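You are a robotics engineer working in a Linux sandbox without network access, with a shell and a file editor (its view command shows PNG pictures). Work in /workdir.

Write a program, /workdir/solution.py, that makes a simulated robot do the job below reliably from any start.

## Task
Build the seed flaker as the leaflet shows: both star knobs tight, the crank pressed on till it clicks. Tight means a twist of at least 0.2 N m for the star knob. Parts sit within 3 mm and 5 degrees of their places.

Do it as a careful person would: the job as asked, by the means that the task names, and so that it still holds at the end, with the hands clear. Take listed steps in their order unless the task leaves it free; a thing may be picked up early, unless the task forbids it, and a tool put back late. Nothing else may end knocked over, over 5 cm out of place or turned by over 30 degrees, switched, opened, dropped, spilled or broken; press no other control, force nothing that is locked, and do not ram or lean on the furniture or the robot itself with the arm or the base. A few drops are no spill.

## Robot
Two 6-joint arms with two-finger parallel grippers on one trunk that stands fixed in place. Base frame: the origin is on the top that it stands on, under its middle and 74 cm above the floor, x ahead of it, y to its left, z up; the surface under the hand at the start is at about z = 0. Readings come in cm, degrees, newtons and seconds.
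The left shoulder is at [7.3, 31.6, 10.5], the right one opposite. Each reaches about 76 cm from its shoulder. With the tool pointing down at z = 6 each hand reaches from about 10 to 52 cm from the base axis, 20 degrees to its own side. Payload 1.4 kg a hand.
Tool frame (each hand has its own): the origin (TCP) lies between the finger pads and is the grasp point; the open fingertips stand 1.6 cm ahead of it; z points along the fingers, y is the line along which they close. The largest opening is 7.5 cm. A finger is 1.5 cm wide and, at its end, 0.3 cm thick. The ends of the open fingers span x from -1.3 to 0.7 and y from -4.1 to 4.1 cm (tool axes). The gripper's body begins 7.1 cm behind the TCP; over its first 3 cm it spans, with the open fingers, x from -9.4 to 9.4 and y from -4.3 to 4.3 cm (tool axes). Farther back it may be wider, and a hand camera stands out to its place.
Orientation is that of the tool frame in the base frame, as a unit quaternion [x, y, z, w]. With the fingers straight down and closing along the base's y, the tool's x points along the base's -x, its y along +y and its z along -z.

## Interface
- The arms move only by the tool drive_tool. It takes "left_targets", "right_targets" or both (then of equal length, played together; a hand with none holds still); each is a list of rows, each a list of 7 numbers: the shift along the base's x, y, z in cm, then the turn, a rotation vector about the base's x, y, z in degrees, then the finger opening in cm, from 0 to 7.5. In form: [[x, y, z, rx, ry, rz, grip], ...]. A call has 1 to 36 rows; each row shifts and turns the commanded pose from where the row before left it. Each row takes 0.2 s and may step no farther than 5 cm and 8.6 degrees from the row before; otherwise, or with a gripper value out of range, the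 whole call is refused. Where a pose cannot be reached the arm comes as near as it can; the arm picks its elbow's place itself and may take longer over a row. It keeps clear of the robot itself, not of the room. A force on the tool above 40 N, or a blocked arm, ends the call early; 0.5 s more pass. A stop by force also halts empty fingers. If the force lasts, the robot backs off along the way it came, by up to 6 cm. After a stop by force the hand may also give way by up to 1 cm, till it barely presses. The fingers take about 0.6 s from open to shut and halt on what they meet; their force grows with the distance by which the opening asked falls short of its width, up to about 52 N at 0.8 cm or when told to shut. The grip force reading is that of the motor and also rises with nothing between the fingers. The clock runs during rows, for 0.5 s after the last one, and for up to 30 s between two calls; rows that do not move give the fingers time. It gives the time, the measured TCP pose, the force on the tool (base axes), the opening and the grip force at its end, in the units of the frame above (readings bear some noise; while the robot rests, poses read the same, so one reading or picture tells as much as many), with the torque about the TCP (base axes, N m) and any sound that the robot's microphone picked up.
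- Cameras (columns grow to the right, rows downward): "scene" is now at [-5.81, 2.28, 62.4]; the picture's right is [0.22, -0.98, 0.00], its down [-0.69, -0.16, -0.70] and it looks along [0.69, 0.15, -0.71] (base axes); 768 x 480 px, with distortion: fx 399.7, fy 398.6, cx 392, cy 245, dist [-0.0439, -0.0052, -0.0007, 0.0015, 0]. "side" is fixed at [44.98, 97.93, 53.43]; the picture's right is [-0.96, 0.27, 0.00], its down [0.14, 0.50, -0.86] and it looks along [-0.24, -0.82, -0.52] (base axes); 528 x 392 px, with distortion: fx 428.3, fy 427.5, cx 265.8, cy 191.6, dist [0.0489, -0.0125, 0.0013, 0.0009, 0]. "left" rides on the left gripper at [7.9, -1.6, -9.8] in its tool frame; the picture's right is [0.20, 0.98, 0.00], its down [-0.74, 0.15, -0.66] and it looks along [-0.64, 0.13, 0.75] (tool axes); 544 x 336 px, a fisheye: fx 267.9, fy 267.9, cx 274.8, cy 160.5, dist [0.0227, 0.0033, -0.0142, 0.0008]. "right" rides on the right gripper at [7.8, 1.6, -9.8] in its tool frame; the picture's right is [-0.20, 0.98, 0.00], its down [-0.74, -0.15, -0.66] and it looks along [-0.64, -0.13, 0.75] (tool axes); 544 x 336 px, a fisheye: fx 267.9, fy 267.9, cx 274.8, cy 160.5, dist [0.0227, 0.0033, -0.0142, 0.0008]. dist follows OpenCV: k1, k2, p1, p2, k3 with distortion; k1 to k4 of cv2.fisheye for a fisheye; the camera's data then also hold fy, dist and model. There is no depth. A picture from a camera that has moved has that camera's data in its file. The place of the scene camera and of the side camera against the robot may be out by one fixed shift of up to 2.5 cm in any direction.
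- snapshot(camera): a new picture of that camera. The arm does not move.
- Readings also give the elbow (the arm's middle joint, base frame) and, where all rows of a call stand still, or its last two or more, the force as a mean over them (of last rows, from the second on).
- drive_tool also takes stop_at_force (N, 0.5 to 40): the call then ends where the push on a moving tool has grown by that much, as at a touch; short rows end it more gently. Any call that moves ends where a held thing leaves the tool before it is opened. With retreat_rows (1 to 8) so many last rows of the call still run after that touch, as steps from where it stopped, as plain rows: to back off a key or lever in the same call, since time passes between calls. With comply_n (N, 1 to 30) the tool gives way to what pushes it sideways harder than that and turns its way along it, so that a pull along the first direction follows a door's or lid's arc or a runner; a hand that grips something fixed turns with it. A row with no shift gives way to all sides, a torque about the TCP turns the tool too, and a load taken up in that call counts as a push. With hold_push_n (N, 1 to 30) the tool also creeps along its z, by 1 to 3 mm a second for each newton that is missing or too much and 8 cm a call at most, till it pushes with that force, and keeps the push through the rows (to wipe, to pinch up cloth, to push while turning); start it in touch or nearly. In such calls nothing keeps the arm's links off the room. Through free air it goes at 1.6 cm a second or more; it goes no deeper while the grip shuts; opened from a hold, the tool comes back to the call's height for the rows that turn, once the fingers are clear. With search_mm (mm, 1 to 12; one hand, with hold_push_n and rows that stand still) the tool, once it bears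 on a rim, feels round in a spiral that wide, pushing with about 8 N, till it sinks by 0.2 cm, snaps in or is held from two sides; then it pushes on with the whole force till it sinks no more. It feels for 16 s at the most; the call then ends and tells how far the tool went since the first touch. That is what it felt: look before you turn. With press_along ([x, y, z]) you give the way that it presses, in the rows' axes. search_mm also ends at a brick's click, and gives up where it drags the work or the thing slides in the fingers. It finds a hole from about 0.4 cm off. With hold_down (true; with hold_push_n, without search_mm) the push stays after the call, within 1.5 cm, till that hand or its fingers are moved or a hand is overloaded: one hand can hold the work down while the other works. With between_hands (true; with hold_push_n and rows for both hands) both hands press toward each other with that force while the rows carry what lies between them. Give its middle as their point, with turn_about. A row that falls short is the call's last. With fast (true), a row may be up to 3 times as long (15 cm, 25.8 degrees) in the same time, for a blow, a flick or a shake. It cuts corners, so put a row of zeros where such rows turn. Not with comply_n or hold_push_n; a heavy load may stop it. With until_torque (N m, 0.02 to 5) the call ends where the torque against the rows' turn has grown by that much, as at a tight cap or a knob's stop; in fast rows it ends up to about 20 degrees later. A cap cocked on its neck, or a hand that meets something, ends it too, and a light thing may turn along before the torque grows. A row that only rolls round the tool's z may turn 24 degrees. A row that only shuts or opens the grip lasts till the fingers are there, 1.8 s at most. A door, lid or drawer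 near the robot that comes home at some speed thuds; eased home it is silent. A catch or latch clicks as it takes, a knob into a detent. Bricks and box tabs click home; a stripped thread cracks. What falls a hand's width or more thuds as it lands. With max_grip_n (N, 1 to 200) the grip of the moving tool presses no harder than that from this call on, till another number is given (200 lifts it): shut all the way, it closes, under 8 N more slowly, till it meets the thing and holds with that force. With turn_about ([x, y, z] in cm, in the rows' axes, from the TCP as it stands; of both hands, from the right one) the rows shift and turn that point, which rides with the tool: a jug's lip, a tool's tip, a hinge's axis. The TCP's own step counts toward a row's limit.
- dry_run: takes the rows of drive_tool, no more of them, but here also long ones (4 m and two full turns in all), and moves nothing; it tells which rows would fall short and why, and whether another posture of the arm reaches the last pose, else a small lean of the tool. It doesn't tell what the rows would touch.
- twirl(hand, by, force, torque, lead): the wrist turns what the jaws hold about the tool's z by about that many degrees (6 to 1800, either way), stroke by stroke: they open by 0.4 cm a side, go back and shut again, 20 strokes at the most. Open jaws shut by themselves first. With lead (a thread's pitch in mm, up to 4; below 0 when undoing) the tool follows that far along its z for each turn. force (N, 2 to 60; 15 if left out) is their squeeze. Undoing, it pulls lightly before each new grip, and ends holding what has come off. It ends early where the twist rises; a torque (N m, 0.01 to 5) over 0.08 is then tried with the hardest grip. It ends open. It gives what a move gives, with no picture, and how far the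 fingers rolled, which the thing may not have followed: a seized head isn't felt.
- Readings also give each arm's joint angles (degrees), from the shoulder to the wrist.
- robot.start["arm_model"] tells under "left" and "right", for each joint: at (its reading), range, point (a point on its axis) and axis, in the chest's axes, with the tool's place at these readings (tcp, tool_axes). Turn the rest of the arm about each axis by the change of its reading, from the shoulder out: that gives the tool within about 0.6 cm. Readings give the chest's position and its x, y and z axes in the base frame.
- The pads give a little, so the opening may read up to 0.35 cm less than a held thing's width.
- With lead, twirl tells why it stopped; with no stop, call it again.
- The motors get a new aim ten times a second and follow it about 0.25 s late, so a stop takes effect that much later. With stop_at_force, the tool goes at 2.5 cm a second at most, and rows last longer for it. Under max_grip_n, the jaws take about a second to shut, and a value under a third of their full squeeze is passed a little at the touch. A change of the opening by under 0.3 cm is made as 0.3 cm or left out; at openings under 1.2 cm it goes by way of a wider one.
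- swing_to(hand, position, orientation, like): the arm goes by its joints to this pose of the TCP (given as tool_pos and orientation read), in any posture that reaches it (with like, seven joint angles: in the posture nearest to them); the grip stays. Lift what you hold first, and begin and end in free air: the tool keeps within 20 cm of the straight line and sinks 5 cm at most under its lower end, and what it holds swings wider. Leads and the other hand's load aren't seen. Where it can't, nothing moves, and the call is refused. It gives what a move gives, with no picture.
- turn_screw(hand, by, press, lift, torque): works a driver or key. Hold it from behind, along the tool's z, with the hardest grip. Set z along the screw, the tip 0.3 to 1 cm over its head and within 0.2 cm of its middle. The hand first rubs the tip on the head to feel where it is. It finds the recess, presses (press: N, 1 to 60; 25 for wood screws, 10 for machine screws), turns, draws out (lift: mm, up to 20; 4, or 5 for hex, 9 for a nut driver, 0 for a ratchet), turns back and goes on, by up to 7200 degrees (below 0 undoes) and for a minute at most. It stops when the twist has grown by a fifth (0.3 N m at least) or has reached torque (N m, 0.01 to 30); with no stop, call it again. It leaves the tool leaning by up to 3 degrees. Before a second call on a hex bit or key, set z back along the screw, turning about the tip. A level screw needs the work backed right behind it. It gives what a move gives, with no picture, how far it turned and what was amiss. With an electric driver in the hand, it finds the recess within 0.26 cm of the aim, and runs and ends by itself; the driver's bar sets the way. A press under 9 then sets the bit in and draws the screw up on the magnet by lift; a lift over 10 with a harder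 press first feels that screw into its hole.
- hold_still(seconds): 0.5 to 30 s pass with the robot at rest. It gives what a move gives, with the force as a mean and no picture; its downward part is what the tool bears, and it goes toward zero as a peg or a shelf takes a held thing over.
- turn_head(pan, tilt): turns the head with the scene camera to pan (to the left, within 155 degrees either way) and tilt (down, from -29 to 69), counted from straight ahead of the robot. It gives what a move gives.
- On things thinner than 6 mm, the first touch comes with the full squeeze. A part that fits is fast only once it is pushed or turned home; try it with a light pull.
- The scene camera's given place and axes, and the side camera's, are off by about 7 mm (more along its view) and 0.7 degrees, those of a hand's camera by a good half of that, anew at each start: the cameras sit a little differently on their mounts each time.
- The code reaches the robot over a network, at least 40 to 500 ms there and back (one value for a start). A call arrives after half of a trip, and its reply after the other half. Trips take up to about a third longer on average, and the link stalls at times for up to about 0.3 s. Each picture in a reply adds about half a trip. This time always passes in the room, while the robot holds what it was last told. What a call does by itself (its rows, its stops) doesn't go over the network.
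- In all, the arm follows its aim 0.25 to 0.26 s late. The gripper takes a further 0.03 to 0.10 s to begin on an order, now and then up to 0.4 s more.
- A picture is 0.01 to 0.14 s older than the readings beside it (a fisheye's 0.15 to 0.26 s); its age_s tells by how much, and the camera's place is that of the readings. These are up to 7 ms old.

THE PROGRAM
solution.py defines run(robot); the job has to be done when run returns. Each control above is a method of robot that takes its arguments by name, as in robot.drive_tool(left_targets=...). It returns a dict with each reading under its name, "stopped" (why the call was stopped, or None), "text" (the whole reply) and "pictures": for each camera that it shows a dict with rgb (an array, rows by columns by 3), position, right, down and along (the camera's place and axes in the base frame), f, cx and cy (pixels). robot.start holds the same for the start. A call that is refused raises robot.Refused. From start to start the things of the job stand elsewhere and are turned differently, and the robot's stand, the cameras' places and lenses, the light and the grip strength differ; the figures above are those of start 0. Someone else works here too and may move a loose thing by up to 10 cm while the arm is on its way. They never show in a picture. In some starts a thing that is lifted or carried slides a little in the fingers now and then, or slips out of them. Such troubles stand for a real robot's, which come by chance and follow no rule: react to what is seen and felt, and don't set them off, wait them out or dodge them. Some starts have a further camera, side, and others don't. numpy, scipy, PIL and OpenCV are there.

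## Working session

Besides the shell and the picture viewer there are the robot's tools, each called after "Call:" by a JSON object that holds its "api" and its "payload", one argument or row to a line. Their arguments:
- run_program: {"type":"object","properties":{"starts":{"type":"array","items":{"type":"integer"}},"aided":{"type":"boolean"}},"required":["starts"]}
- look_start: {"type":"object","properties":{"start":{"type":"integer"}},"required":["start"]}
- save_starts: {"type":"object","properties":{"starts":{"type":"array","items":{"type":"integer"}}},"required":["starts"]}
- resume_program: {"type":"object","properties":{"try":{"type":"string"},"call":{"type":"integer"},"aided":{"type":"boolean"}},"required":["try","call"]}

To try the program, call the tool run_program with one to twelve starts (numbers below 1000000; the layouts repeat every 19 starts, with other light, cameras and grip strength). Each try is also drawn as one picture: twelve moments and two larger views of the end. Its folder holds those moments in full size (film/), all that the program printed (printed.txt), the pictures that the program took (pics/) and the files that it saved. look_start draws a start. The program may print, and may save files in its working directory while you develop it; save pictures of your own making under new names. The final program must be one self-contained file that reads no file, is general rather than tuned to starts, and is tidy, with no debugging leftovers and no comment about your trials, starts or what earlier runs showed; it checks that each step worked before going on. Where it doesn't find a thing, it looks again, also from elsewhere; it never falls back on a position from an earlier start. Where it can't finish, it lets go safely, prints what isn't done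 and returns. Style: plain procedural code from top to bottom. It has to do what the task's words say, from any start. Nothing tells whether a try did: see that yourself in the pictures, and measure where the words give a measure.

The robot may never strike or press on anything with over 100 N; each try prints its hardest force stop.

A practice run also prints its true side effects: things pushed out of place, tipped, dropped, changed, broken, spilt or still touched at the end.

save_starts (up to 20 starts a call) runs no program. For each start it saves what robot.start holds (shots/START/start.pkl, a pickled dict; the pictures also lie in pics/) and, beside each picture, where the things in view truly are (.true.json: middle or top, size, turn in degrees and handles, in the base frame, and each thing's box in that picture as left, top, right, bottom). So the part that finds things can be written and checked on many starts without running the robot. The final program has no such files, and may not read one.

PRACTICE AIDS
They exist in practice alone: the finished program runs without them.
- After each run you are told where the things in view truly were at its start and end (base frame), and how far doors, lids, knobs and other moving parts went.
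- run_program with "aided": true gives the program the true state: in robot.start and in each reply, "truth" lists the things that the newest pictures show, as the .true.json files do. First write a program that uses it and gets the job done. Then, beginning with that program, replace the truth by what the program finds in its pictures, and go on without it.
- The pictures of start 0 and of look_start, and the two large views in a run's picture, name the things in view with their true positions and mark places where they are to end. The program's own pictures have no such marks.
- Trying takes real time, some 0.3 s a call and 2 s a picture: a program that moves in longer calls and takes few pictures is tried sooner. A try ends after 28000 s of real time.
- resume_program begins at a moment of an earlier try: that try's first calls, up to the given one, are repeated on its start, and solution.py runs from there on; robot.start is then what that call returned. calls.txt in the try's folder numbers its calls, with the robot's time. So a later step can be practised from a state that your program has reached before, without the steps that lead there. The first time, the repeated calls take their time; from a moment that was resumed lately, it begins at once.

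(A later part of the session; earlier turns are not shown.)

```bash
cd /workdir; cat harness.py; cat mk; cat full; cat why.py
```

```text
"""Development wrapper: logs calls and pictures, keeps checkpoints."""
import sys,os,pickle,time,copy
sys.path.insert(0,'/workdir')
import numpy as np, cv2
np.set_printoptions(precision=2,suppress=True,linewidth=170)
LOST=2
class Spy:
    def __init__(s,robot,F,n0=0):
        s.r=robot;s.start=robot.start;s.Refused=robot.Refused;s.n=n0;s.F=F;s.log=open('log.txt','w');s.t0=time.time();s.tr=0;s.rec=[]
    def __getattr__(s,k):
        def f(**a):
            t=time.time();o=getattr(s.r,k)(**a);s.n+=1;s.tr+=time.time()-t
            if k=='drive_tool':
                W=s.F.WORLD;s.rec.append((s.n,{h:(s.F.joints_for(W.arms[h],W.arms[h].aim),s.F.joints_for(W.arms[h],s.F.read_tool(o,h)),W.arms[h].holds,o[h+'_wrist_force'],o[h+'_wrist_torque']) for h in('left','right') if h+'_targets' in a},sys._getframe(3).f_code.co_name));pickle.dump(s.rec,open('rec.pkl','wb'))
            if k=='dry_run': pass
            elif k=='snapshot':
                s.say('pic',a['camera'])
            else:
                hs=[h for h in('left','right') if h+'_targets' in a or a.get('hand')==h]
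                s.say(k,{x:(len(y) if 'targets' in x else y) for x,y in a.items()},'t=%.0f'%o['time'],*[(o[h+'_tool_pos'],o[h+'_wrist_force'],o[h+'_grip_width']) for h in hs],o['stopped'] or '',
                      {x:y for x,y in o.items() if not x.startswith(('left_','right_','chest','head')) and 'allow a turn' not in x and x not in('time','stopped','text','pictures','truth')} or '')
            return o
        return f
    def say(s,*a): print(s.n,*a,file=s.log,flush=True)
def state(F): return {k:v for k,v in vars(F.WORLD).items() if k not in('robot','reply')}
def attach(robot,F,resume=None,keep=True):
    n0=0
    if resume:
        n0,st=pickle.load(open(resume,'rb'))
    spy=Spy(robot,F,n0);os.makedirs('st',exist_ok=True)
    dev=F.developed
    def developed(camera,raw):
        p=dev(camera,raw);p.n=spy.n
        if keep: pickle.dump((camera,{**raw,'rgb':cv2.imencode('.png',raw['rgb'])[1]},state(F)),open('st/%04d.pkl'%spy.n,'wb'))
        return p
    F.developed=developed
    me=F.measure
    def measure(p,name,slip=0):
        f=me(p,name,slip)
        if f is not None and sys._getframe(1).f_code.co_name=='track':
            spy.say('   ',name,'wide' if np.ndim(slip) else '','q%.2f c%.2f s%.0f a%.0f'%(f.quality,f.colour,f.surprise,f.amount),'' if f.good else 'BAD')
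        return f
    F.measure=measure
    def check(tag):
        pickle.dump((spy.n,state(F)),open('ck_%s.pkl'%tag.replace(' ','_'),'wb'));spy.say('CHECK',tag)
    spy.check=check;F.log=spy.say
    if resume:
        vars(F.WORLD).update(st,robot=spy)
    return spy
def load(F,fn):
    camera,raw,st=pickle.load(open(fn,'rb'));raw['rgb']=cv2.imdecode(raw['rgb'],1);vars(F.WORLD).update(st)
    return F.developed(camera,raw)
SETS=[['side 1','block 2','panel 2','knob 1','hopper'],['side 2','long roller','panel 1','crank','lid'],['short roller','block 1','top','knob 2','drawer'],
      ['side 1','block 3','panel 1','crank','lid'],['long roller','block 4','top','knob 1','drawer','hopper'],['side 2','block 1','panel 2','knob 2','drawer','lid']]
def slot():
    for i in range(999):
        try: os.mkdir('/workdir/v/slot%d'%i);return i
        except FileExistsError: pass
def dropper(r,F,names):
    """Lets each of these parts fall once, early in its carry."""
    names=list(names);r.say('DROPS',names)
    def drive_tool(**a):
        real=Spy.__getattr__(r,'drive_tool')
        for h in F.HANDS:
            rows=a.get(h+'_targets');n=F.WORLD.arms[h].holds
            if rows and n in names and len(rows)>11 and rows[0][6]==0:
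                names.remove(n);w=min(7.5,F.WORLD.arms[h].width+2.5)
                rows=[list(x) for x in rows[:7]]+[[0]*6+[0]]*3
                for x in rows[3:7]: x[6]=w
                rows[7]=[0]*6+[w]
                o=real(**{h+'_targets':rows});o=real(**{h+'_targets':[[0]*7]});o['stopped']='dropped on purpose';F.WORLD.adrift.add(h);return o
        return real(**a)
    r.drive_tool=drive_tool
def full(robot,F,resume=None,drops=False):
    """Runs the job with logs, and a checkpoint after each step and each mishap."""
    import traceback
    cv2.setNumThreads(1)
    r=attach(robot,F,resume);drops and dropper(r,F,SETS[slot()%len(SETS)] if drops is True else drops);per=F.persist;rec=F.recover;c0=time.process_time()
    def persist(step,*a,**k):
        if resume and (step is F.survey or (a and a[0] in F.WORLD.seats) or (step is F.slide_foot and 'foot' in F.WORLD.seats)): return
        try: per(step,*a,**k)
        except (F.Trouble,RuntimeError) as e:
            if not(drops and a and F.kind_of(a[0]) in('block','panel','knob','crank','drawer')): raise
            r.say('TROUBLE SKIP',a[0],e);fails.clear();r.check('skip '+a[0]);rec()
            for h in F.HANDS:
                if F.WORLD.arms[h].holds: F.put_aside(h)
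            return
        r.check(a[0] if a else step.__name__)
        r.say('TIME wall %.0f robot %.0f cpu %.0f'%(time.time()-r.t0,r.tr,time.process_time()-c0))
    def recover():
        r.check('t%d'%r.n);rec()
    lf=F.look_for;fails=[]
    def look_for(*a):
        try: return lf(*a)
        except F.Trouble:
            fails.append(a)
            if len(fails)>=LOST: raise RuntimeError('lost')
            raise
    F.persist=persist;F.recover=recover;F.look_for=look_for
    if resume: F.begin=lambda r:None
    try: F.run(r)
    except Exception: print(traceback.format_exc()[-600:]);r.check('crash');r.say('TROUBLE crash',traceback.format_exc()[-300:].replace('\n',' '))
    print(r.n,'calls, wall %.0f cpu %.0f'%(time.time()-r.t0,time.process_time()-c0))
#!/bin/bash
# usage: mk run checkpoint 'code'  -> writes solution.py, prints the call number
cd /workdir; python3 build.py
d=$(ls -d runs/$1* | awk '{print length, $0}' | sort -n | head -1 | cut -d" " -f2)
cat > solution.py <<F
import sys;sys.path.insert(0,'/workdir')
import harness,flaker as F,dbg,time,pickle,traceback
from flaker import *
def run(robot):
    r=harness.attach(robot,F,resume='/workdir/$d/ck_$2.pkl')
    log=F.log;vars(WORLD).setdefault('adrift',set())
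    def go(*names):
        for n in names: persist(fit,n,tries=3);r.check(n)
    try:
        $3
    except Exception: print(traceback.format_exc().replace('  File "/workdir/flaker.py", ','')[-400:])
F
python3 -c "import pickle,flaker;print('$d',pickle.load(open('$d/ck_$2.pkl','rb'))[0])"
#!/bin/bash
# writes the logging full-run wrapper as solution.py, with a frozen copy of the code
cd /workdir; python3 build.py; mkdir -p frozen; rm -rf v/slot*; n=f$(date +%H%M%S); cp flaker.py frozen/$n.py
cat > solution.py <<F
import os;os.environ.setdefault('OMP_NUM_THREADS','1');os.environ.setdefault('OPENBLAS_NUM_THREADS','1')
import sys;sys.path[:0]=['/workdir','/workdir/frozen']
import harness,$n as F
def run(robot): harness.full(robot,F,drops=${1:-False})
F
import harness,flaker as F,pickle,sys,glob
from flaker import *
def load(run,ck):
    d=sorted(glob.glob(f'runs/{run}*'),key=len)[0]
    n,st=pickle.load(open(f'{d}/ck_{ck}.pkl','rb'));vars(WORLD).update(st)
def why(name,start=None,goals=None):
    start=pose(name) if start is None else start;goals=goals or seat_goals(name);spare=PLACES[name].spare
    print(name,twist_of(start),'foot',twist_of(pose('foot')))
    for hand in HANDS:
        ar=surroundings(hand,[name],[]);rows=[]
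        for g in GRASPS[kind_of(name)]:
            tool=start@g.T;q=motors_for(hand,tool);m=joint_margin(hand,q)
            c=clearance(hand,q,ar,g.width+g.spare) if m>0 else -9
            best=(-99,-9)
            for goal in goals:
                tools=[T@g.T for T in goal];mm=min(joint_margin(hand,motors_for(hand,t)) for t in tools+[retreat(tools[0],3)@tools[0]])
                if mm>0 and tools[0][2,2]<.1:
                    cc=min(clearance(hand,motors_for(hand,t),ar,g.width+min(spare,g.spare)) for t in tools)
                    if (mm>3,cc)>(best[0]>3,best[1]): best=(mm,cc)
            rows.append('%.0f/%.2f>%.0f/%.2f'%(m,c,*best))
        print(hand,' '.join(rows[:24]))
if __name__=='__main__':
    load(sys.argv[1],sys.argv[2]);why(sys.argv[3])
```

```bash
cd /workdir; W=330 ./lg 038_start12 268 372 | grep -v ' [lr][0-9]*} .*) $' | cut -c1-250
```

```text
268 pic right |foot q0.80 c0.67 s0 a26 |side 2 q0.79 c0.81 s1 a14 |side 1 q0.76 c0.78 s0 a21 |block 3 q0.50 c0.80 s0 a10 BAD |block 3 wide q0.52 c0.80 s0 a10 BAD
268 seated block 3 [Y, N] [-0.02 0.06 -0.05 -0.04 -0.11 0.25] [ 0.02 0.01 -0.02 -0.04 -0.11 0.21]
268 CHECK block 3
268 TIME wall 754 robot 549 cpu 120
270 pic left |block 4 q0.70 c0.98 s2 a40 |block 4 wide q0.68 c0.98 s1 a44 
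270 over block 4 [ 0.17 -0.12 0.06 -0.14 -0.49 -0.46]
272 at block 4 [-0.03 0.11 -0.12 0.04 0.02 0.29] 2.87
277 pic left |block 4 q0.74 c0.78 s6 a29 
279 set down block 4 [-0.07 0.3 0.04 -0.11 -0.17 0.27]
285 pic right |block 4 q0.76 c0.89 s2 a41 
285 over block 4 [-0.04 -0.1 0.09 0.68 -0.3 1.2 ]
287 at block 4 [-0.01 0.18 -0.03 -0.31 -0.04 -0.15] 1.39
291 pic right |block 4 q0.86 c0.85 s0 a48 
295 pic left |block 4 q0.80 c0.58 s7 a39 
296 pic right |block 4 q0.84 c0.86 s0 a48 
296 over block 4 [-0.01 0.15 -0.17 -0.03 0.22 0.22]
298 pic left |block 4 q0.76 c0.56 s1 a34 
299 pic right |block 4 q0.84 c0.86 s0 a48 
299 over block 4 [ 0.04 -0.04 -0.15 0.26 -0.18 -0.54]
301 at block 4 [ 0.17 0.01 0.02 -0.09 0.04 -0.14] 2.0
305 pic left |block 4 q0.81 c0.91 s0 a30 
307 pic left |foot q0.89 c0.76 s0 a16 |side 2 q0.71 c0.95 s2 a32 |side 2 wide q0.72 c0.94 s0 a33 |side 1 q0.83 c0.78 s0 a53 |block 4 q0.78 c0.97 s4 a32 
310 pic right |foot q0.97 c0.34 s1 a4 |side 2 q0.75 c0.98 s0 a37 |side 1 q0.76 c0.60 s0 a13 |block 4 q0.65 c0.86 s5 a11 |block 4 wide q0.52 c0.03 s12 a25 BAD
313 pic left |foot q0.82 c0.86 s0 a17 |side 2 q0.65 c0.96 s0 a34 |side 2 wide q0.69 c0.96 s0 a33 |side 1 q0.83 c0.79 s3 a53 |block 4 q0.83 c0.98 s1 a35 
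314 pic right |foot q0.74 c0.80 s0 a24 |side 2 q0.74 c0.95 s0 a24 |side 1 q0.76 c0.71 s0 a18 |block 4 q0.77 c0.96 s0 a13 
314 line block 4 0.15 [ 0.12 -0.31 0. ] [0.34 0.24 0.36] [1. 1. 1. 1. 1. 1.]
315 entered block 4 0.84 [0.85 0.5 0. ] [0.24 0.28 0.3 2.97 3.04 3.87]
316 home block 4 -0.04 [-0.67 0.45 0. ]
319 pic left |foot q0.76 c0.75 s0 a19 |side 2 q0.66 c0.96 s1 a49 |side 2 wide q0.65 c0.96 s1 a49 |side 1 q0.83 c0.75 s0 a52 |block 4 q0.63 c0.87 s0 a40 |block 4 wide q0.64 c0.89 s0 a39 
320 pic right |foot q0.73 c0.78 s0 a24 |side 2 q0.72 c0.97 s0 a24 |side 2 wide q0.72 c0.97 s0 a23 |side 1 q0.79 c0.65 s0 a17 |block 4 q0.60 c0.82 s0 a12 |block 4 wide q0.66 c0.83 s1 a12 
320 seated block 4 [Y, Y] [-0.01 -0. -0.01 -0.05 0. 0.17] [ 0.01 0.05 0.03 -0.05 0. 0.06]
320 CHECK block 4
320 TIME wall 890 robot 671 cpu 134
322 pic left |panel 1 q0.88 c0.27 s2 a15 
322 over panel 1 [-0.2 0.1 -0.04 0.43 -0.47 -0.29]
324 at panel 1 [-0.12 -0.12 0.01 0.18 -0.4 -0.05] 0.32
328 pic left |side 1 q0.82 c0.60 s1 a21 |panel 1 q0.79 c0.77 s15 a12 |side 2 q0.63 c0.54 s2 a44 |side 2 wide q0.65 c0.54 s2 a43 
331 pic right |side 2 q0.69 c0.92 s3 a35 |side 2 wide q0.68 c0.92 s2 a36 |side 1 q0.81 c0.60 s0 a27 |panel 1 q0.85 c0.43 s5 a10 
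334 pic left |side 1 q0.79 c0.60 s2 a29 |side 2 q0.61 c0.78 s0 a45 |side 2 wide q0.61 c0.78 s1 a45 |panel 1 q0.77 c0.77 s0 a12 
335 pic right |foot q0.82 c0.74 s0 a5 |side 2 q0.68 c0.96 s1 a32 |side 2 wide q0.72 c0.97 s0 a30 |side 1 q0.78 c0.62 s1 a31 |panel 1 q0.83 c0.35 s0 a9 
335 line panel 1 0.13 [0.84 0.1 0. ] [0.84 0.48 0.52] [1. 1. 1. 1. 1. 1.]
336 line panel 1 0.36 [0.17 0.73 0. ] [0.73 0.71 0.31] [ True True True True True True]
337 line panel 1 0.23 [-1.26 -0.61 0. ] [1.26 1.18 0.64] [ True True True True True True]
338 line panel 1 0.21 [-1.25 -0.04 0. ] [1.25 0.8 0.82] [ True True True True True True]
339 line panel 1 0.38 [0.52 0.6 0. ] [0.68 0.52 0.17] [ True True True True True True]
340 line panel 1 0.16 [0.13 0.05 0. ] [0.13 0.02 0.12] [False True True True False False]
341 entered panel 1 -0.00 [ 0.55 -0.08 0. ] [0.39 0.34 0.37 2.01 2.24 1.81]
342 pic right |foot q0.87 c0.44 s0 a6 |side 2 q0.69 c0.97 s1 a32 |side 2 wide q0.73 c0.97 s1 a30 |side 1 q0.76 c0.56 s0 a31 |panel 1 q0.81 c0.29 s1 a9 
345 pic right |foot q0.73 c0.90 s6 a22 |side 2 q0.80 c0.86 s4 a35 |side 1 q0.80 c0.83 s0 a23 |panel 1 q0.82 c0.73 s2 a11 
347 pic left |side 1 q0.82 c0.60 s1 a28 |side 2 q0.61 c0.85 s1 a46 |side 2 wide q0.60 c0.85 s1 a46 |panel 1 q0.76 c0.77 s2 a12 
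348 pic right |foot q0.78 c0.89 s0 a23 |side 2 q0.79 c0.82 s0 a35 |side 1 q0.81 c0.74 s0 a23 |panel 1 q0.72 c0.55 s1 a9 |panel 1 wide q0.79 c0.53 s0 a10 
348 line panel 1 0.27 [-0.16 0.95 0. ] [1.02 0.46 0.55] [1. 1. 1. 1. 1. 1.]
349 line panel 1 0.21 [0.1 0.86 0. ] [0.91 0.45 0.45] [ True True True True True True]
350 line panel 1 0.35 [0.44 0.78 0. ] [0.83 0.86 0.16] [ True True True True True True]
351 line panel 1 0.06 [-0.45 -1.33 0. ] [1.42 1.33 0.43] [False True True True False False]
352 line panel 1 0.33 [0.31 0.69 0. ] [0.8 0.46 0.32] [ True True True True True True]
353 line panel 1 0.28 [-0.18 0.14 0. ] [0.18 0.05 0.2 ] [False True True True False False]
354 entered panel 1 -0.01 [0.56 0.09 0. ] [0.42 0.35 0.4 2.38 2.59 2.19]
355 pic right |foot q0.77 c0.90 s1 a23 |side 2 q0.78 c0.84 s1 a35 |side 1 q0.82 c0.84 s0 a23 |panel 1 q0.69 c0.69 s0 a9 |panel 1 wide q0.73 c0.70 s0 a10 
358 pic right |foot q0.95 c0.83 s0 a6 |side 2 q0.72 c0.93 s1 a32 |side 1 q0.79 c0.60 s1 a18 |panel 1 q0.87 c0.43 s2 a12 
360 pic left |side 1 q0.81 c0.60 s2 a30 |side 2 q0.65 c0.81 s1 a45 |side 2 wide q0.65 c0.81 s1 a45 |panel 1 q0.77 c0.77 s3 a12 
361 pic right |foot q0.95 c0.81 s0 a6 |side 2 q0.74 c0.93 s0 a32 |side 1 q0.77 c0.60 s0 a17 |panel 1 q0.78 c0.43 s2 a12 
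361 line panel 1 0.23 [-1.05 -0.16 0. ] [1.06 0.68 0.62] [1. 1. 1. 1. 1. 1.]
362 line panel 1 0.17 [-0.04 -0.47 0. ] [0.5 0.54 0.31] [ True True True True True True]
363 line panel 1 0.28 [0.75 0.88 0. ] [0.94 0.87 0.16] [ True True True True True True]
364 line panel 1 0.07 [0.32 0.91 0. ] [0.93 0.68 0.24] [False True True True False False]
365 line panel 1 0.28 [-0.39 -0.45 0. ] [0.54 0.73 0.37] [False True True True False False]
366 line panel 1 0.20 [-0.9 -0.53 0. ] [0.9 0.89 0.41] [ True True True True True True]
367 line panel 1 0.23 [ 0.41 -0.09 0. ] [0.41 0.14 0.31] [ True True True True True True]
368 entered panel 1 0.01 [1.65 0.37 0. ] [0.45 0.34 0.38 2.3 2.51 1.98]
369 pic right |foot q0.95 c0.84 s0 a6 |side 2 q0.72 c0.93 s0 a32 |side 2 wide q0.74 c0.92 s1 a33 |side 1 q0.79 c0.60 s0 a17 |panel 1 q0.87 c0.40 s1 a12 
372 pic right |foot q0.84 c0.60 s0 a5 |side 2 q0.75 c0.93 s0 a32 |side 1 q0.77 c0.93 s0 a31 |panel 1 q0.73 c0.42 s2 a10 
```

```bash
cd /workdir; cat crop.py | head -30; python3 crop.py 038_start12 "side 2" 110 334 335 348 361; ls runs/038_start12 runs/038_start12/film | head -60
```

```text
import sys,glob,harness,flaker as F,dbg,cv2,numpy as np
# crop.py run part half_px n...: zoomed crops about a part's origin, raw above and overlay below
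run=sorted(glob.glob(f"runs/{sys.argv[1]}*"),key=len)[0];part=sys.argv[2];h=int(sys.argv[3]);ims=[]
for n in sys.argv[4:]:
    p=harness.load(F,f'{run}/st/{int(n):04d}.pkl');z=4
    F.track_all(p,[k for k in F.WORLD.found if F.norm(F.middle_of(k)-F.middle_of(part))<12])
    u,v=F.to_pixels(p.lens,F.apply(F.inv(F.pose(p.eye)),F.pose(part)[:3,3]))
    raw=cv2.resize(dbg.bright(p.lens['rgb']),None,fx=z,fy=z,interpolation=cv2.INTER_CUBIC);ov=dbg.overlay(p,None,z)
    if p.camera!='scene': ov=cv2.rotate(ov,cv2.ROTATE_180)
    c=[cv2.resize(cv2.getRectSubPix(i,(2*h*z,2*h*z),(float(u*z),float(v*z))),(400,400),interpolation=cv2.INTER_AREA) for i in (raw,ov)]
    ims.append(np.vstack([cv2.rotate(i,cv2.ROTATE_180) if p.camera!='scene' else i for i in c]))
cv2.imwrite('v/show.jpg',np.hstack(ims))
runs/038_start12:
calls.txt
ck_block_1.pkl
ck_block_2.pkl
ck_block_3.pkl
ck_block_4.pkl
ck_clear_away.pkl
ck_crank.pkl
ck_drawer.pkl
ck_hopper.pkl
ck_knob_1.pkl
ck_knob_2.pkl
ck_lid.pkl
ck_long_roller.pkl
ck_short_roller.pkl
ck_side_1.pkl
ck_side_2.pkl
ck_skip_panel_1.pkl
ck_skip_panel_2.pkl
ck_slide_foot.pkl
ck_survey.pkl
ck_t1106.pkl
ck_t1126.pkl
ck_t113.pkl
ck_t1140.pkl
ck_t1164.pkl
ck_t1191.pkl
ck_t1231.pkl
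ck_t1248.pkl
ck_t1415.pkl
ck_t1608.pkl
ck_t179.pkl
ck_t215.pkl
ck_t436.pkl
ck_t556.pkl
ck_t690.pkl
ck_t825.pkl
ck_t960.pkl
ck_top.pkl
film
film.png
log.txt
pics
printed.txt
rec.pkl
solution.py
st

runs/038_start12/film:
00_0s.png
01_76s.png
02_241s.png
03_399s.png
04_623s.png
05_974s.png
06_1490s.png
07_1835s.png
08_2257s.png
09_2776s.png
10_3791s.png
```

View /workdir/v/show.jpg

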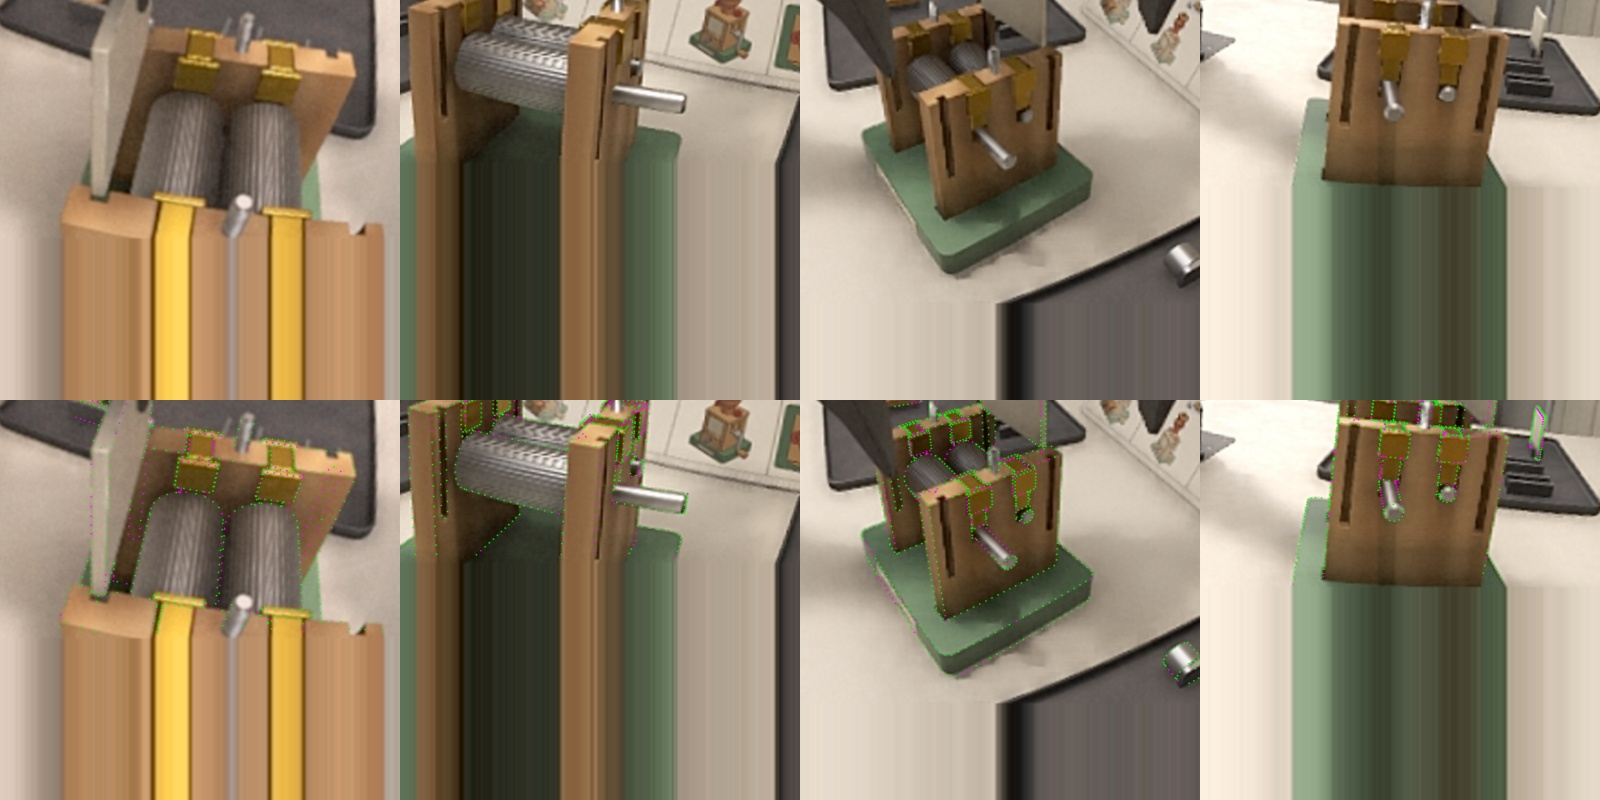

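```bash
cd /workdir; cat src/40_vision.py
```

```text
# ------------------------------------------------------------------------------------------ seeing
# A colour is a range of log(red / green), of log(green / blue) and of brightness.

COLOURS = {"green": ((-0.9, -0.15), (0.1, 0.7), (0.08, 1)), "red": ((0.65, 3), (-0.3, 0.45), (0.12, 1)),
           "copper": ((0.5, 1.7), (0.4, 2), (0.06, 0.85)), "wood": ((0.17, 0.65), (0.22, 1.0), (0.14, 1.1)),
           "brass": ((0.08, 0.55), (0.65, 3), (0.05, 1.1)), "steel": ((-0.13, 0.13), (-0.16, 0.16), (0.1, 1.1)),
           "cream": ((-0.08, 0.14), (-0.05, 0.3), (0.36, 1.1))}
DIRECTIONS = 8
TRAY_HALVES = np.array([(15.5, 14.3), (15.5, 16.8)])
SOFT_EDGES = {"long": 0.1, "short": 0.1, "crank": 0.08, "lid": 0.06}
NOTHING = [], np.zeros((0, 4))


def to_pixels(lens, q):
    x, y, z, k = q[..., 0], q[..., 1], q[..., 2], lens["dist"]
    if lens["model"] == "fisheye":
        r = np.hypot(x, y) + 1e-9
        t = np.arctan2(r, z)
        s = t * t
        s = np.where(t < 1.3, t * (1 + s * (k[0] + s * (k[1] + s * (k[2] + s * k[3])))), 9) / r
        u, v = x * s, y * s
    else:
        a, b = np.clip(x / np.maximum(z, 0.01), -1.6, 1.6), np.clip(y / np.maximum(z, 0.01), -1.6, 1.6)
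        s = a * a + b * b
        gain = 1 + s * (k[0] + s * (k[1] + s * k[4]))
        u = a * gain + 2 * k[2] * a * b + k[3] * (s + 2 * a * a)
        v = b * gain + k[2] * (s + 2 * b * b) + 2 * k[3] * a * b
    return np.stack([lens["f"] * u + lens["cx"], lens["fy"] * v + lens["cy"]], -1)


def in_view(lens, uv):
    """Which pixels show the room, not the lens's rim or the gripper's own body."""
    rows, columns = lens["rgb"].shape[:2]
    u, v = uv[..., 0], uv[..., 1]
    inside = (u > 4) & (u < columns - 5) & (v > 4) & (v < rows - 5)
    if lens["model"] == "fisheye":
        inside &= (np.hypot(u - lens["cx"], v - lens["cy"]) < 275) & (v < 250)
    return inside


def sample(image, uv):
    grid = uv.reshape(len(uv), -1, 2).astype(np.float32)
    values = cv2.remap(image, grid, None, cv2.INTER_LINEAR, borderMode=cv2.BORDER_REPLICATE)
    return values.reshape(uv.shape[:-1] + image.shape[2:])


def look_up(maps, uv, layer):
    _, rows, columns = maps.shape
    u = np.clip(uv[..., 0] + 0.5, 0, columns - 1).astype(np.int32)
    v = np.clip(uv[..., 1] + 0.5, 0, rows - 1).astype(np.int32)
    return maps.ravel()[(layer * rows + v) * columns + u]


def take(camera):
    raw = WORLD.robot.snapshot(camera=camera)["pictures"][camera]
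    if camera in HANDS:
        note_tool(camera, read_camera(raw) @ inv(WORLD.arms[camera].mount))
    return developed(camera, raw)


def developed(camera, raw):
    eye = camera + " eye"
    if camera not in HANDS and (eye not in WORLD.nodes or norm(twist_of(inv(WORLD.head) @ read_camera(raw))) > 0.1):
        WORLD.head = read_camera(raw)
        set_node(eye, None, WORLD.head, [1.3, 1.3, 1.5, 0.7, 0.7, 0.7])
    image = cv2.GaussianBlur(raw["rgb"].astype(np.float32) / 255, (0, 0), 0.7)
    return SimpleNamespace(camera=camera, eye=eye, lens=raw, image=image, maps={}, robot=robot_screens(camera),
                           taken_from=pose(eye))


def keep(picture, slot):
    """Gives the picture a node of its own, so that it can still be used when the camera has moved on."""
    set_node(f"picture {slot}", picture.eye, at())
    picture.eye = f"picture {slot}"
    hand_over(picture.eye, None)
    return picture


def colour_map(picture, colour):
    """How well each pixel has that colour, once the cast of the light is taken out."""
    if "hues" not in picture.maps:
        logs = np.log(picture.image + 0.02)
        hues = logs[..., :2] - logs[..., 1:]
        grey = (np.abs(hues) < 0.25).all(2) & (picture.image.max(2) < 0.97) & (picture.image[..., 1] > 0.15)
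        cast = np.median(hues[grey], axis=0) if grey.any() else 0
        picture.maps["hues"] = np.dstack([hues - cast, picture.image.max(2)])
    if colour not in picture.maps:
        low, high = np.array(COLOURS[colour], np.float32).T
        inside = np.minimum(picture.maps["hues"] - low, high - picture.maps["hues"]).min(2)
        picture.maps[colour] = np.clip(inside / 0.08 + 0.6, 0, 1)
        if colour == "cream":
            picture.maps[colour] *= 0.4 + 0.6 * tray_map(picture)
        if colour == "steel":
            root = np.sqrt(picture.image[..., 1])
            grain = cv2.blur(np.abs(root - cv2.GaussianBlur(root, (0, 0), 2)), (7, 7))
            picture.maps[colour] *= np.clip(grain / 0.008 - 0.5, 0, 1)
    return picture.maps[colour]


def tray_map(picture):
    """Where the trays are in the picture: only against them does a pale colour tell much."""
    mask = np.zeros(picture.image.shape[:2], np.float32)
    for tray in WORLD.trays:
        xs, ys = (np.linspace(0.8 - h, h - 0.8, 9) for h in tray.half)
        uv = to_pixels(picture.lens, apply(inv(pose(picture.eye)) @ tray.T, corners(xs, ys, [0.7]))).reshape(9, 9, 2)
        for i, j in product(range(8), repeat=2):
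            cell = uv[i:i + 2, j:j + 2].reshape(4, 2)[[0, 1, 3, 2]]
            if np.abs(cell).max() < 1000:
                cv2.fillConvexPoly(mask, cell.astype(np.int32), 1)
    return mask


def edge_maps(picture, reach):
    """For each direction of the normal, how clear an edge runs within about reach pixels."""
    if "edges" not in picture.maps:
        root = np.sqrt(picture.image + 0.01)
        gx, gy = cv2.Sobel(root, -1, 1, 0, scale=0.25), cv2.Sobel(root, -1, 0, 1, scale=0.25)
        xx, xy, yy = (cv2.transform(a * b, np.ones((1, 3))) for a, b in ((gx, gx), (gx, gy), (gy, gy)))
        layers = []
        for k in range(DIRECTIONS):
            c, s = (float(x) for x in heading(180 * k / DIRECTIONS)[:2])
            across = xx * c * c + 2 * xy * c * s + yy * s * s
            strength = np.sqrt(np.abs(across))
            clear = np.maximum(strength - 1.5 * np.sqrt(np.abs(xx + yy - across)) - 0.012, 0)
            step = (round(s * 1.3), round(c * 1.3))
            crest = (strength >= np.roll(strength, step, (0, 1))) & (strength >= np.roll(strength, np.negative(step), (0, 1)))
            layers.append(crest * clear / (clear + 0.03))
        picture.maps["edges"] = layers
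    reach = min((1, 2, 4, 8), key=lambda r: abs(np.log(r / reach)))
    if reach not in picture.maps:
        disc = cv2.getStructuringElement(cv2.MORPH_ELLIPSE, (2 * int(reach * 0.8 + 0.5) + 1,) * 2)
        maps = np.array([cv2.GaussianBlur(cv2.dilate(m, disc), (0, 0), reach * 0.6) for m in picture.maps["edges"]])
        maps[:, [0, -1]] = maps[:, :, [0, -1]] = 0.2
        picture.maps[reach] = maps
    return picture.maps[reach]


def layer_of(normals):
    return np.round(np.arctan2(normals[..., 1], normals[..., 0]) / np.pi * DIRECTIONS).astype(int) % DIRECTIONS


def gripper_bodies(T, width):
    return [(FINGERS[s], T @ at(y=s * width / 2)) for s in (-1, 1)] + [(PALM, T)]


def link_balls(hand, q):
    """Balls that cover the arm up to the gripper: rows of middle and radius."""
    arm = WORLD.arms[hand]
    _, points, axes = chain(arm, q + arm.errors[:6])
    path = [points[0] - 2 * UP] + [points[1] + (points[2] - points[1]) * s for s in (0, 0.25, 0.5, 0.75, 1)]
    path += [points[2] + (points[3] - points[2]) * s for s in (0.25, 0.5, 0.75, 1)]
    path += [points[4] - 6 * axes[4] * arm.axes[4, 0], points[4], points[5]]
    return np.c_[np.array(path), [6, 6, 5, 4.5, 5, 6, 6.5, 5.5, 5, 5, 5, 4.5, 4.5]]


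def robot_screens(camera, angles=None):
    """What of the robot may hide things from that camera: bodies with how much to grow them, and balls."""
    own, bodies, balls = [], [], [np.zeros((0, 4))]
    for hand in HANDS:
        q = (angles or {}).get(hand, WORLD.arms[hand].q)
        gripper = gripper_bodies(true_tool(hand, q), WORLD.arms[hand].width)
        if hand == camera:
            own = [(shape, T, 0.07) for shape, T in gripper[:2]]
        else:
            bodies += [(shape, T, 0.15) for shape, T in gripper]
            balls.append(link_balls(hand, q))
    return own, bodies, np.vstack(balls)


def part_screens(skip=()):
    return [(shape_of(name), pose(name), -0.03) for name in sorted(WORLD.found) if name not in skip]


def screens(picture, name=None):
    """All that may hide that part in the picture."""
    own, bodies, balls = picture.robot
    change = pose(picture.eye) @ inv(picture.taken_from)
    return [(shape, change @ T, grow) for shape, T, grow in own] + bodies + part_screens([name]), balls


def unhidden(points, eye, covers):
    """Which of the points, in the base frame, can be seen from eye."""
    bodies, balls = covers
    rays = points - eye
    lengths = norm(rays, axis=1)
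    rays = rays / lengths[:, None]
    middles = np.vstack([balls[:, :3]] + [apply(T, shape["middle"]) for shape, T, _ in bodies]) - eye
    radii = np.r_[balls[:, 3], [shape["radius"] + 0.2 for shape, _, _ in bodies]][:, None]
    along = np.clip(middles @ rays.T, 0, lengths)
    crossed = (middles ** 2).sum(1)[:, None] - 2 * along * (middles @ rays.T) + along ** 2 < radii ** 2
    free = ~crossed[:len(balls)].any(0)
    for near, (shape, T, grow) in zip(crossed[len(balls):], bodies):
        near = near & free
        if near.any():
            back = inv(T)
            free[near] = ~behind(shape, apply(back, points[near]), apply(back, eye), grow)
    return free


def edges_in_sight(lens, camera_pose, shape, T, covers):
    eye = apply(inv(T), camera_pose[:3, 3])
    edges = outline(shape, eye)
    edges = edges[in_view(lens, to_pixels(lens, apply(inv(camera_pose) @ T, edges[:, :3])))]
    edges = edges[~behind(shape, edges[:, :3], eye, -0.03)]
    return edges[unhidden(apply(T, edges[:, :3]), camera_pose[:3, 3], covers)]


def projected(lens, T, edges):
    """Pixels, normals and weights of edge points, and how the pixels move with a twist of the shape."""
    R, points = T[:3, :3], edges[:, :3]
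    q = apply(T, points)
    uvs = to_pixels(lens, q + np.vstack([np.zeros(3), R.T * 0.01])[:, None])
    shift = (uvs[1:] - uvs[0]).transpose(1, 2, 0) / 0.01
    moves = np.concatenate([shift, np.cross(points[:, None], shift) * RAD], 2)
    along = np.einsum("nij,nj->ni", shift, edges[:, 3:6])
    scale = norm(along, axis=1) + 1e-9
    normals = along[:, ::-1] * (-1, 1) / scale[:, None]
    return uvs[0], normals, np.minimum(scale * 0.05, 3 * edges[:, 6]), moves


def edge_offsets(picture, uv, normals, slack):
    """How far along each normal the nearest clear edge lies, and how clear it is."""
    reach = max(2.5, round(2.5 * slack)) + 1
    steps = np.arange(-reach, reach + 0.1, 0.5)
    line_points = uv[:, None] + normals[:, None] * steps[:, None]
    aside = (normals[:, ::-1] * (-1.3, 1.3))[:, None]
    profile = sum(sample(picture.image, line_points + k * aside) for k in (-1, 0, 1)) / 3
    slope = norm(profile[:, 4:] - profile[:, :-4], axis=2) / (2 * np.sqrt(profile.mean((1, 2)) + 0.01))[:, None]
    left, mid, right, steps = slope[:, :-2], slope[:, 1:-1], slope[:, 2:], steps[3:-3]
    merit = (mid >= left) * (mid > right) * (mid > 0.015) * mid / (mid + 0.06) * np.exp(-0.5 * (steps / slack) ** 2)
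    best = np.arange(len(uv)), merit.argmax(1)
    a, b, c = left[best], mid[best], right[best]
    offsets = steps[best[1]] + 0.5 * np.clip(0.5 * (a - c) / np.minimum(a - 2 * b + c, -1e-6), -0.5, 0.5)
    return offsets, (merit[best] > 0) * b * b / (b * b + 0.04 ** 2)


def rough_twists(picture, T, edges, cover):
    """The few twists, as likely as cover allows, that lay the edges best on those of the picture."""
    uv, normals, weights, moves = projected(picture.lens, T, edges[::1 + len(edges) // 140])
    across = np.einsum("ni,nij->nj", normals, moves)
    weights, layers, sure = weights / weights.sum(), layer_of(normals), inv(cover)
    metric = across.T @ (across * weights[:, None])
    size = np.sqrt(np.trace(metric @ cover))
    best, count = np.zeros((1, 6)), 1200 if size > 4 else 300
    while size > 0.6:
        spread = np.linalg.cholesky(inv(sure + metric * 2 / size ** 2) if len(best) > 1 else cover * 1.5)
        tries = np.vstack([best, best[WORLD.dice.integers(len(best), size=count)]
                           + WORLD.dice.normal(size=(count, 6)) @ spread.T])
        places = uv + (tries @ moves.reshape(-1, 6).T).reshape(len(tries), -1, 2)
        merit = look_up(edge_maps(picture, size * 0.55), places, layers) @ weights
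        merit -= 0.004 * np.einsum("ni,ni->n", tries @ sure, tries)
        best, size = [], size * 0.65
        for _ in range(10):
            best.append(tries[merit.argmax()])
            apart = tries - best[-1]
            merit[np.einsum("ni,ni->n", apart @ metric, apart) < max(size * 0.6, 0.8) ** 2] -= 9
        best = np.array(best)
    return best[:3]


def snapped(picture, T, edges, cover, start, slacks):
    """Draws the edges onto those of the picture, beginning at the pose start."""
    sure, now = inv(cover), start
    uv, normals = projected(picture.lens, now, edges)[:2]
    across = np.abs(normals @ uv.T - (normals * uv).sum(1)[:, None])
    gaps = (uv ** 2).sum(1) - 2 * uv @ uv.T + (uv ** 2).sum(1)[:, None]
    crowded = ((across > 0.7) & (across < 2.8) & (gaps < 30) & (np.abs(normals @ normals.T) > 0.97)).any(1)
    for slack in slacks:
        uv, normals, weights, moves = projected(picture.lens, now, edges)
        weights = weights * np.where(crowded, 0.3, 1)
        offsets, clear = edge_offsets(picture, uv, normals, slack)
        across = np.einsum("ni,nij->nj", normals, moves)
        trust = weights * clear / (1 + (offsets / (0.7 * slack)) ** 2) / (0.5 * slack) ** 2
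        information, pull = across.T @ (across * trust[:, None]), across.T @ (trust * offsets)
        step = np.linalg.solve(information + sure, pull - sure @ twist_of(inv(T) @ now))
        now = now @ twist(step)
    hits = weights * np.minimum(clear * 2, 1) * np.exp(-0.5 * ((offsets - across @ step) / 0.8) ** 2)
    moved = twist_of(inv(T) @ now)
    return SimpleNamespace(T=now, information=information, pull=pull - information @ step, amount=weights.sum(),
                           quality=hits.sum() / weights.sum(), surprise=moved @ sure @ moved,
                           edges=edges, hits=hits / weights)


def fitted(picture, shape, T, cover, covers):
    """The best fit of a shape that is believed at T in the base frame, or None if too little of it shows."""
    camera, cover = pose(picture.eye), cover + np.eye(6) * 1e-5
    seen = inv(camera) @ T
    edges = edges_in_sight(picture.lens, camera, shape, T, covers)
    if len(edges) < 12:
        return None
    fits = [snapped(picture, seen, edges, cover, seen @ twist(x), (1.3, 1.1, 0.9))
            for x in rough_twists(picture, seen, edges, cover)]
    best = max(fits, key=lambda fit: fit.quality - 0.004 * fit.surprise)
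    edges = edges_in_sight(picture.lens, camera, shape, camera @ best.T, covers)
    return snapped(picture, seen, edges, cover, best.T, (1.0, 0.9, 0.9)) if len(edges) >= 12 else None


def colour_share(picture, shape, T, covers):
    """How much of what shows of the shape has its colour."""
    points = apply(T, shape["spots"])
    uv = to_pixels(picture.lens, apply(inv(pose(picture.eye)), points))
    shown = in_view(picture.lens, uv) & unhidden(points, pose(picture.eye)[:3, 3], covers)
    values = [look_up(colour_map(picture, tint)[None], place, 0)
              for tint, place, ok in zip(shape["tints"], uv, shown) if ok]
    return (sum(values) + 0.6) / (len(values) + 1)


def measure(picture, name, slip=0):
    """Fits a part in the picture, or gives None if too little of it shows; slip is a further covariance."""
    shape, covers = shape_of(name), screens(picture, name)
    fit = fitted(picture, shape, pose(name), doubt(name, picture.eye) + slip, covers)
    if fit is None or fit.amount < 3:
        return None
    fit.colour = colour_share(picture, shape, pose(picture.eye) @ fit.T, covers)
    fit.quality += SOFT_EDGES.get(kind_of(name), 0)
    fit.good = fit.quality > (0.55 if fit.colour > 0.3 else 0.66) and fit.surprise < 50
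    return fit


def slip_of(name):
    """How a part may have shifted unseen: in the fingers, in its seat or on the top."""
    parent = WORLD.nodes[name].parent
    if parent in HANDS:
        return (0.5, 0.1, 0.5, 2, 7, 2), pose(parent) @ at(z=1)
    if parent == "foot":
        axes = frame(pose(name)[:3, 3], pose("foot")[:3, :3])
        if name in WORLD.seats:
            return (0.06, 0.06, 0.02, 0.7, 0.7, 0.5), axes
        return np.r_[0.06 + 0.3 * np.abs(PLACES[name].way), 1.5, 1.5, 0.7], axes
    return SLIDING * 0.7 + LEANING * 0.5 * (pose(name)[2, 2] < 0.998), at(*middle_of(name))


def track(picture, name):
    """Refines a part's pose: True if it was seen, False if it isn't where believed, None if out of sight."""
    fit = measure(picture, name)
    if fit is not None and fit.amount > (15 if name in WORLD.seats else 6) and (fit.quality < 0.72 or not fit.good):
        wide = measure(picture, name, spread_of(name, *slip_of(name)))
        if wide is not None and wide.good and wide.quality > fit.quality + 0.12 and wide.amount > 0.7 * fit.amount:
            loosen(name, *slip_of(name))
            fit = wide
    if fit is not None and fit.good:
        learn(name, picture.eye, fit.T, fit.information, fit.pull)
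    return fit and fit.good


def track_all(picture, names):
    """Tracks the parts, the large ones first, as they steady the camera's pose for the small ones."""
    eye = pose(picture.eye)[:3, 3]
    order = sorted(names, key=lambda name: (norm(pose(name)[:3, 3] - eye) / shape_of(name)["radius"], name))
    return {name: track(picture, name) for name in order}


def track_fingers(picture):
    """Refines the place of a hand's camera from the edges of its fingers."""
    hand, both = picture.camera, new_shape()
    for shape, T in gripper_bodies(at(), WORLD.arms[hand].width)[:2]:
        both["edges"].append(np.c_[apply(T, shape["edges"][:, :3]), shape["edges"][:, 3:]])
        for solid in shape["solids"][:2]:
            add_solid(both, apply(T, solid), None)
    fit = fitted(picture, finished(both), pose(hand), doubt(hand, picture.eye), NOTHING)
    if fit is not None and fit.quality > 0.4:
        learn(hand, picture.eye, fit.T, fit.information * 0.5, fit.pull * 0.5)
    return fit


def floor_under(points):
    """The height of the tray or the top under these points."""
    heights = np.zeros(np.shape(points)[:-1])
    for tray in WORLD.trays:
        heights[(np.abs(apply(inv(tray.T), points)[..., :2]) < tray.half).all(-1)] = 0.4
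    return heights


def placings(picture, name, places, rests):
    """The most promising resting poses of a part over these places, by its colours and edges."""
    shape, camera, lens = shape_of(name), pose(picture.eye), picture.lens
    back, tints = inv(camera), sorted(set(shape["tints"]))
    colours, layers = np.array([colour_map(picture, t) for t in tints]), np.searchsorted(tints, shape["tints"])
    places = places + floor_under(places)[:, None] * UP
    found, covers = [], screens(picture)
    for rest in rests:
        middles = places + apply(rest, shape["middle"])[2] * UP
        uv = to_pixels(lens, apply(back, middles))
        halo = int(shape["radius"] * 0.3 * lens["f"] / np.median(norm(middles - camera[:3, 3], axis=1))) * 2 + 3
        near = in_view(lens, uv) & (look_up(cv2.blur(colours.max(0), (halo, halo))[None], uv, 0) > 0.15)
        near[near] = unhidden(middles[near], camera[:3, 3], covers)
        period = shape["period"] if abs(rest[2, 2]) > 0.99 else 360
        yaws = np.linspace(0, period, int(period * RAD * shape["radius"] / 1.0) + 1, endpoint=False)
        cells = np.floor(places[near, :2] / 12) @ (1, 100)
        for cell, yaw in product(np.unique(cells), yaws):
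            group = places[near][cells == cell]
            T = at(yaw=yaw) @ rest
            shifts = (group @ back[:3, :3].T)[:, None].astype(np.float32)
            uv = to_pixels(lens, apply(back @ T, shape["spots"]).astype(np.float32) + shifts)
            tinted = look_up(colours, uv, layers).mean(1)
            keep = tinted > max(0.3, 0.6 * tinted.max())
            if not keep.any():
                continue
            group, shifts, tinted, middle = group[keep], shifts[keep], tinted[keep], frame(group[keep].mean(0)) @ T
            eye = apply(inv(middle), camera[:3, 3])
            edges = outline(shape, eye)
            edges = edges[::1 + len(edges) // 160]
            edges = edges[~behind(shape, edges[:, :3], eye, -0.03)]
            _, normals, weights, _ = projected(lens, back @ middle, edges)
            uv = to_pixels(lens, apply(back @ T, edges[:, :3]).astype(np.float32) + shifts)
            maps = edge_maps(picture, 0.3 * lens["f"] / norm(eye))
            merit = look_up(maps, uv, layer_of(normals)) @ weights / weights.sum() + 0.4 * tinted
            for _ in range(2):
                i = merit.argmax()
                found.append((merit[i], frame(group[i]) @ T))
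                merit[norm(group - group[i], axis=1) < 1.5] = 0
    best = []
    for _, T in sorted(found, key=lambda pair: -pair[0]):
        if len(best) < 4 + 4 * len(rests) and all(norm(twist_of(inv(T) @ other) / (1, 1, 0.5, 25, 25, 25)) > 1 for other in best):
            best.append(T)
    return best


def evidence(picture, name):
    """How much the picture speaks for the part being where it is believed, or against it."""
    fit = measure(picture, name)
    if fit is None:
        return 0, None
    return (fit.quality + 0.5 * min(fit.colour, 0.8) - 0.004 * fit.surprise - 0.92) * np.sqrt(fit.amount), fit


def middle_of(name):
    return apply(pose(name), shape_of(name)["middle"])


def set_resting(name, T, sigma):
    set_node(name, None, T, sigma, at(*apply(T, shape_of(name)["middle"])))


def laid_flat(T, rest):
    """The pose nearest to T that has the height and the slant of rest."""
    return at(*T[:2, 3], rest[2, 3], yaw_of(T @ inv(rest))) @ frame(turn=rest[:3, :3])


def grid(middle, half):
    """Places half a centimetre apart in a rectangle on the top."""
    return np.stack(np.meshgrid(*[np.arange(-h, h, 0.5) + m for m, h in zip(middle, half)], 0), -1).reshape(-1, 3)


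def search(pictures, name, places, fallen=False, lean=RESTING):
    """Looks for a part over these places, as laid out or also fallen over, and starts it afresh if it is there.

    lean tells how far it may be from lying flat.
    """
    WORLD.found.discard(name)
    rests = shape_of(name)["laid_out"] + shape_of(name)["rests"][1:] * fallen
    for part in WORLD.found:
        shape = shape_of(part)
        local = apply(inv(pose(part)), places + middle_of(part)[2] * UP) - shape["middle"]
        places = places[(np.abs(local) > np.ptp(shape["points"], axis=0) / 2 + 0.7).any(1)]
    hopes = []
    for picture in pictures:
        for T in placings(picture, name, places, rests):
            set_resting(name, T, lean + SLIDING * 0.5)
            merit, fit = evidence(picture, name)
            if merit > 0:
                seen = pose(picture.eye) @ fit.T
                hopes.append((merit, laid_flat(seen, T) if lean is RESTING else seen, picture))
    best, best_merit, tried = None, 0.5, []
    for merit, T, source in sorted(hopes, key=lambda hope: -hope[0]):
        if (len(tried) > 4 + 2 * len(rests) or any(norm(twist_of(inv(T) @ before) / (1, 1, 1, 15, 15, 15)) < 0.4 for before in tried)
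                or any(gap(shape_of(name), T, shape_of(part), pose(part)) < -lean[2] or
                       norm(apply(T, shape_of(name)["middle"]) - middle_of(part)) < 2.2 for part in WORLD.found)):
            continue
        tried.append(T)
        set_resting(name, T, lean + SLIDING * 0.3)
        merit += sum(evidence(picture, name)[0] for picture in pictures if picture is not source)
        if merit > best_merit:
            best, best_merit = (T, source), merit
    if best is None:
        return False
    set_resting(name, best[0], lean + SLIDING * 0.4)
    WORLD.found.add(name)
    for picture in sorted(pictures, key=lambda picture: picture is not best[1]):
        track(picture, name)
    return best_merit


def label_side(picture):
    """Above zero if the picture shows the foot's label at its front or none at its back, else below."""
    T, eye, vote = pose("foot"), pose(picture.eye), 0
    for s in (-1, 1):
        points = apply(T, corners(np.linspace(-2.4, 2.4, 9), [s * 6.55], (0.95, 1.3, 1.65)))
        uv = to_pixels(picture.lens, apply(inv(eye), points))
        shown = in_view(picture.lens, uv) & unhidden(points, eye[:3, 3], screens(picture))
        if shown.any():
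            area = cv2.contourArea(cv2.convexHull(uv[shown].astype(np.float32)))
            green = look_up(colour_map(picture, "green")[None], uv[shown], 0).mean()
            vote += s * (green - 0.5) * np.sqrt(area)
    return vote


def find_trays(picture):
    """The two dark trays on the bright top, the left one first; none if one of them doesn't show."""
    xs, ys, eye = np.arange(0, 72, 0.25), np.arange(-50, 90, 0.25), pose(picture.eye)
    points = np.stack(np.meshgrid(xs, ys, 0.7), -1)[:, :, 0]
    uv = to_pixels(picture.lens, apply(inv(eye), points))
    shown = in_view(picture.lens, uv)
    shown[shown] = unhidden(points[shown], eye[:3, 3], (picture.robot[1], picture.robot[2]))
    colours = sample(picture.image, uv)
    colours /= np.percentile(colours[shown], 80, axis=0)
    grey = np.ptp(np.log(colours + 0.02), axis=2) < 0.35
    dark = (np.clip((0.52 - colours.mean(2)) / 0.15, -1, 1) * (grey & shown)).astype(np.float32)
    around = np.stack(np.meshgrid(*[np.arange(-22, 22.1, 0.25)] * 2, 0), -1)[:, :, 0]
    trays = []
    for half, side in zip(TRAY_HALVES, (1, -1)):
        tries = []
        for yaw in range(-20, 21):
            outside = (np.abs(apply(at(yaw=-yaw), around)[..., :2]) - half).max(2)
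            rim = -outside * np.exp(-0.5 * outside ** 2)
            merit = cv2.filter2D(dark, -1, rim / np.abs(rim).sum(), borderType=cv2.BORDER_CONSTANT)
            merit[side * (ys - 20) < 0] = 0
            tries.append((merit.max(), *points.reshape(-1, 3)[merit.argmax(), :2], 0, yaw))
        log("tray", np.round(max(tries), 2))
        if max(tries)[0] < 0.3:
            return []
        trays.append(SimpleNamespace(T=at(*max(tries)[1:]), half=half))
    return trays
```

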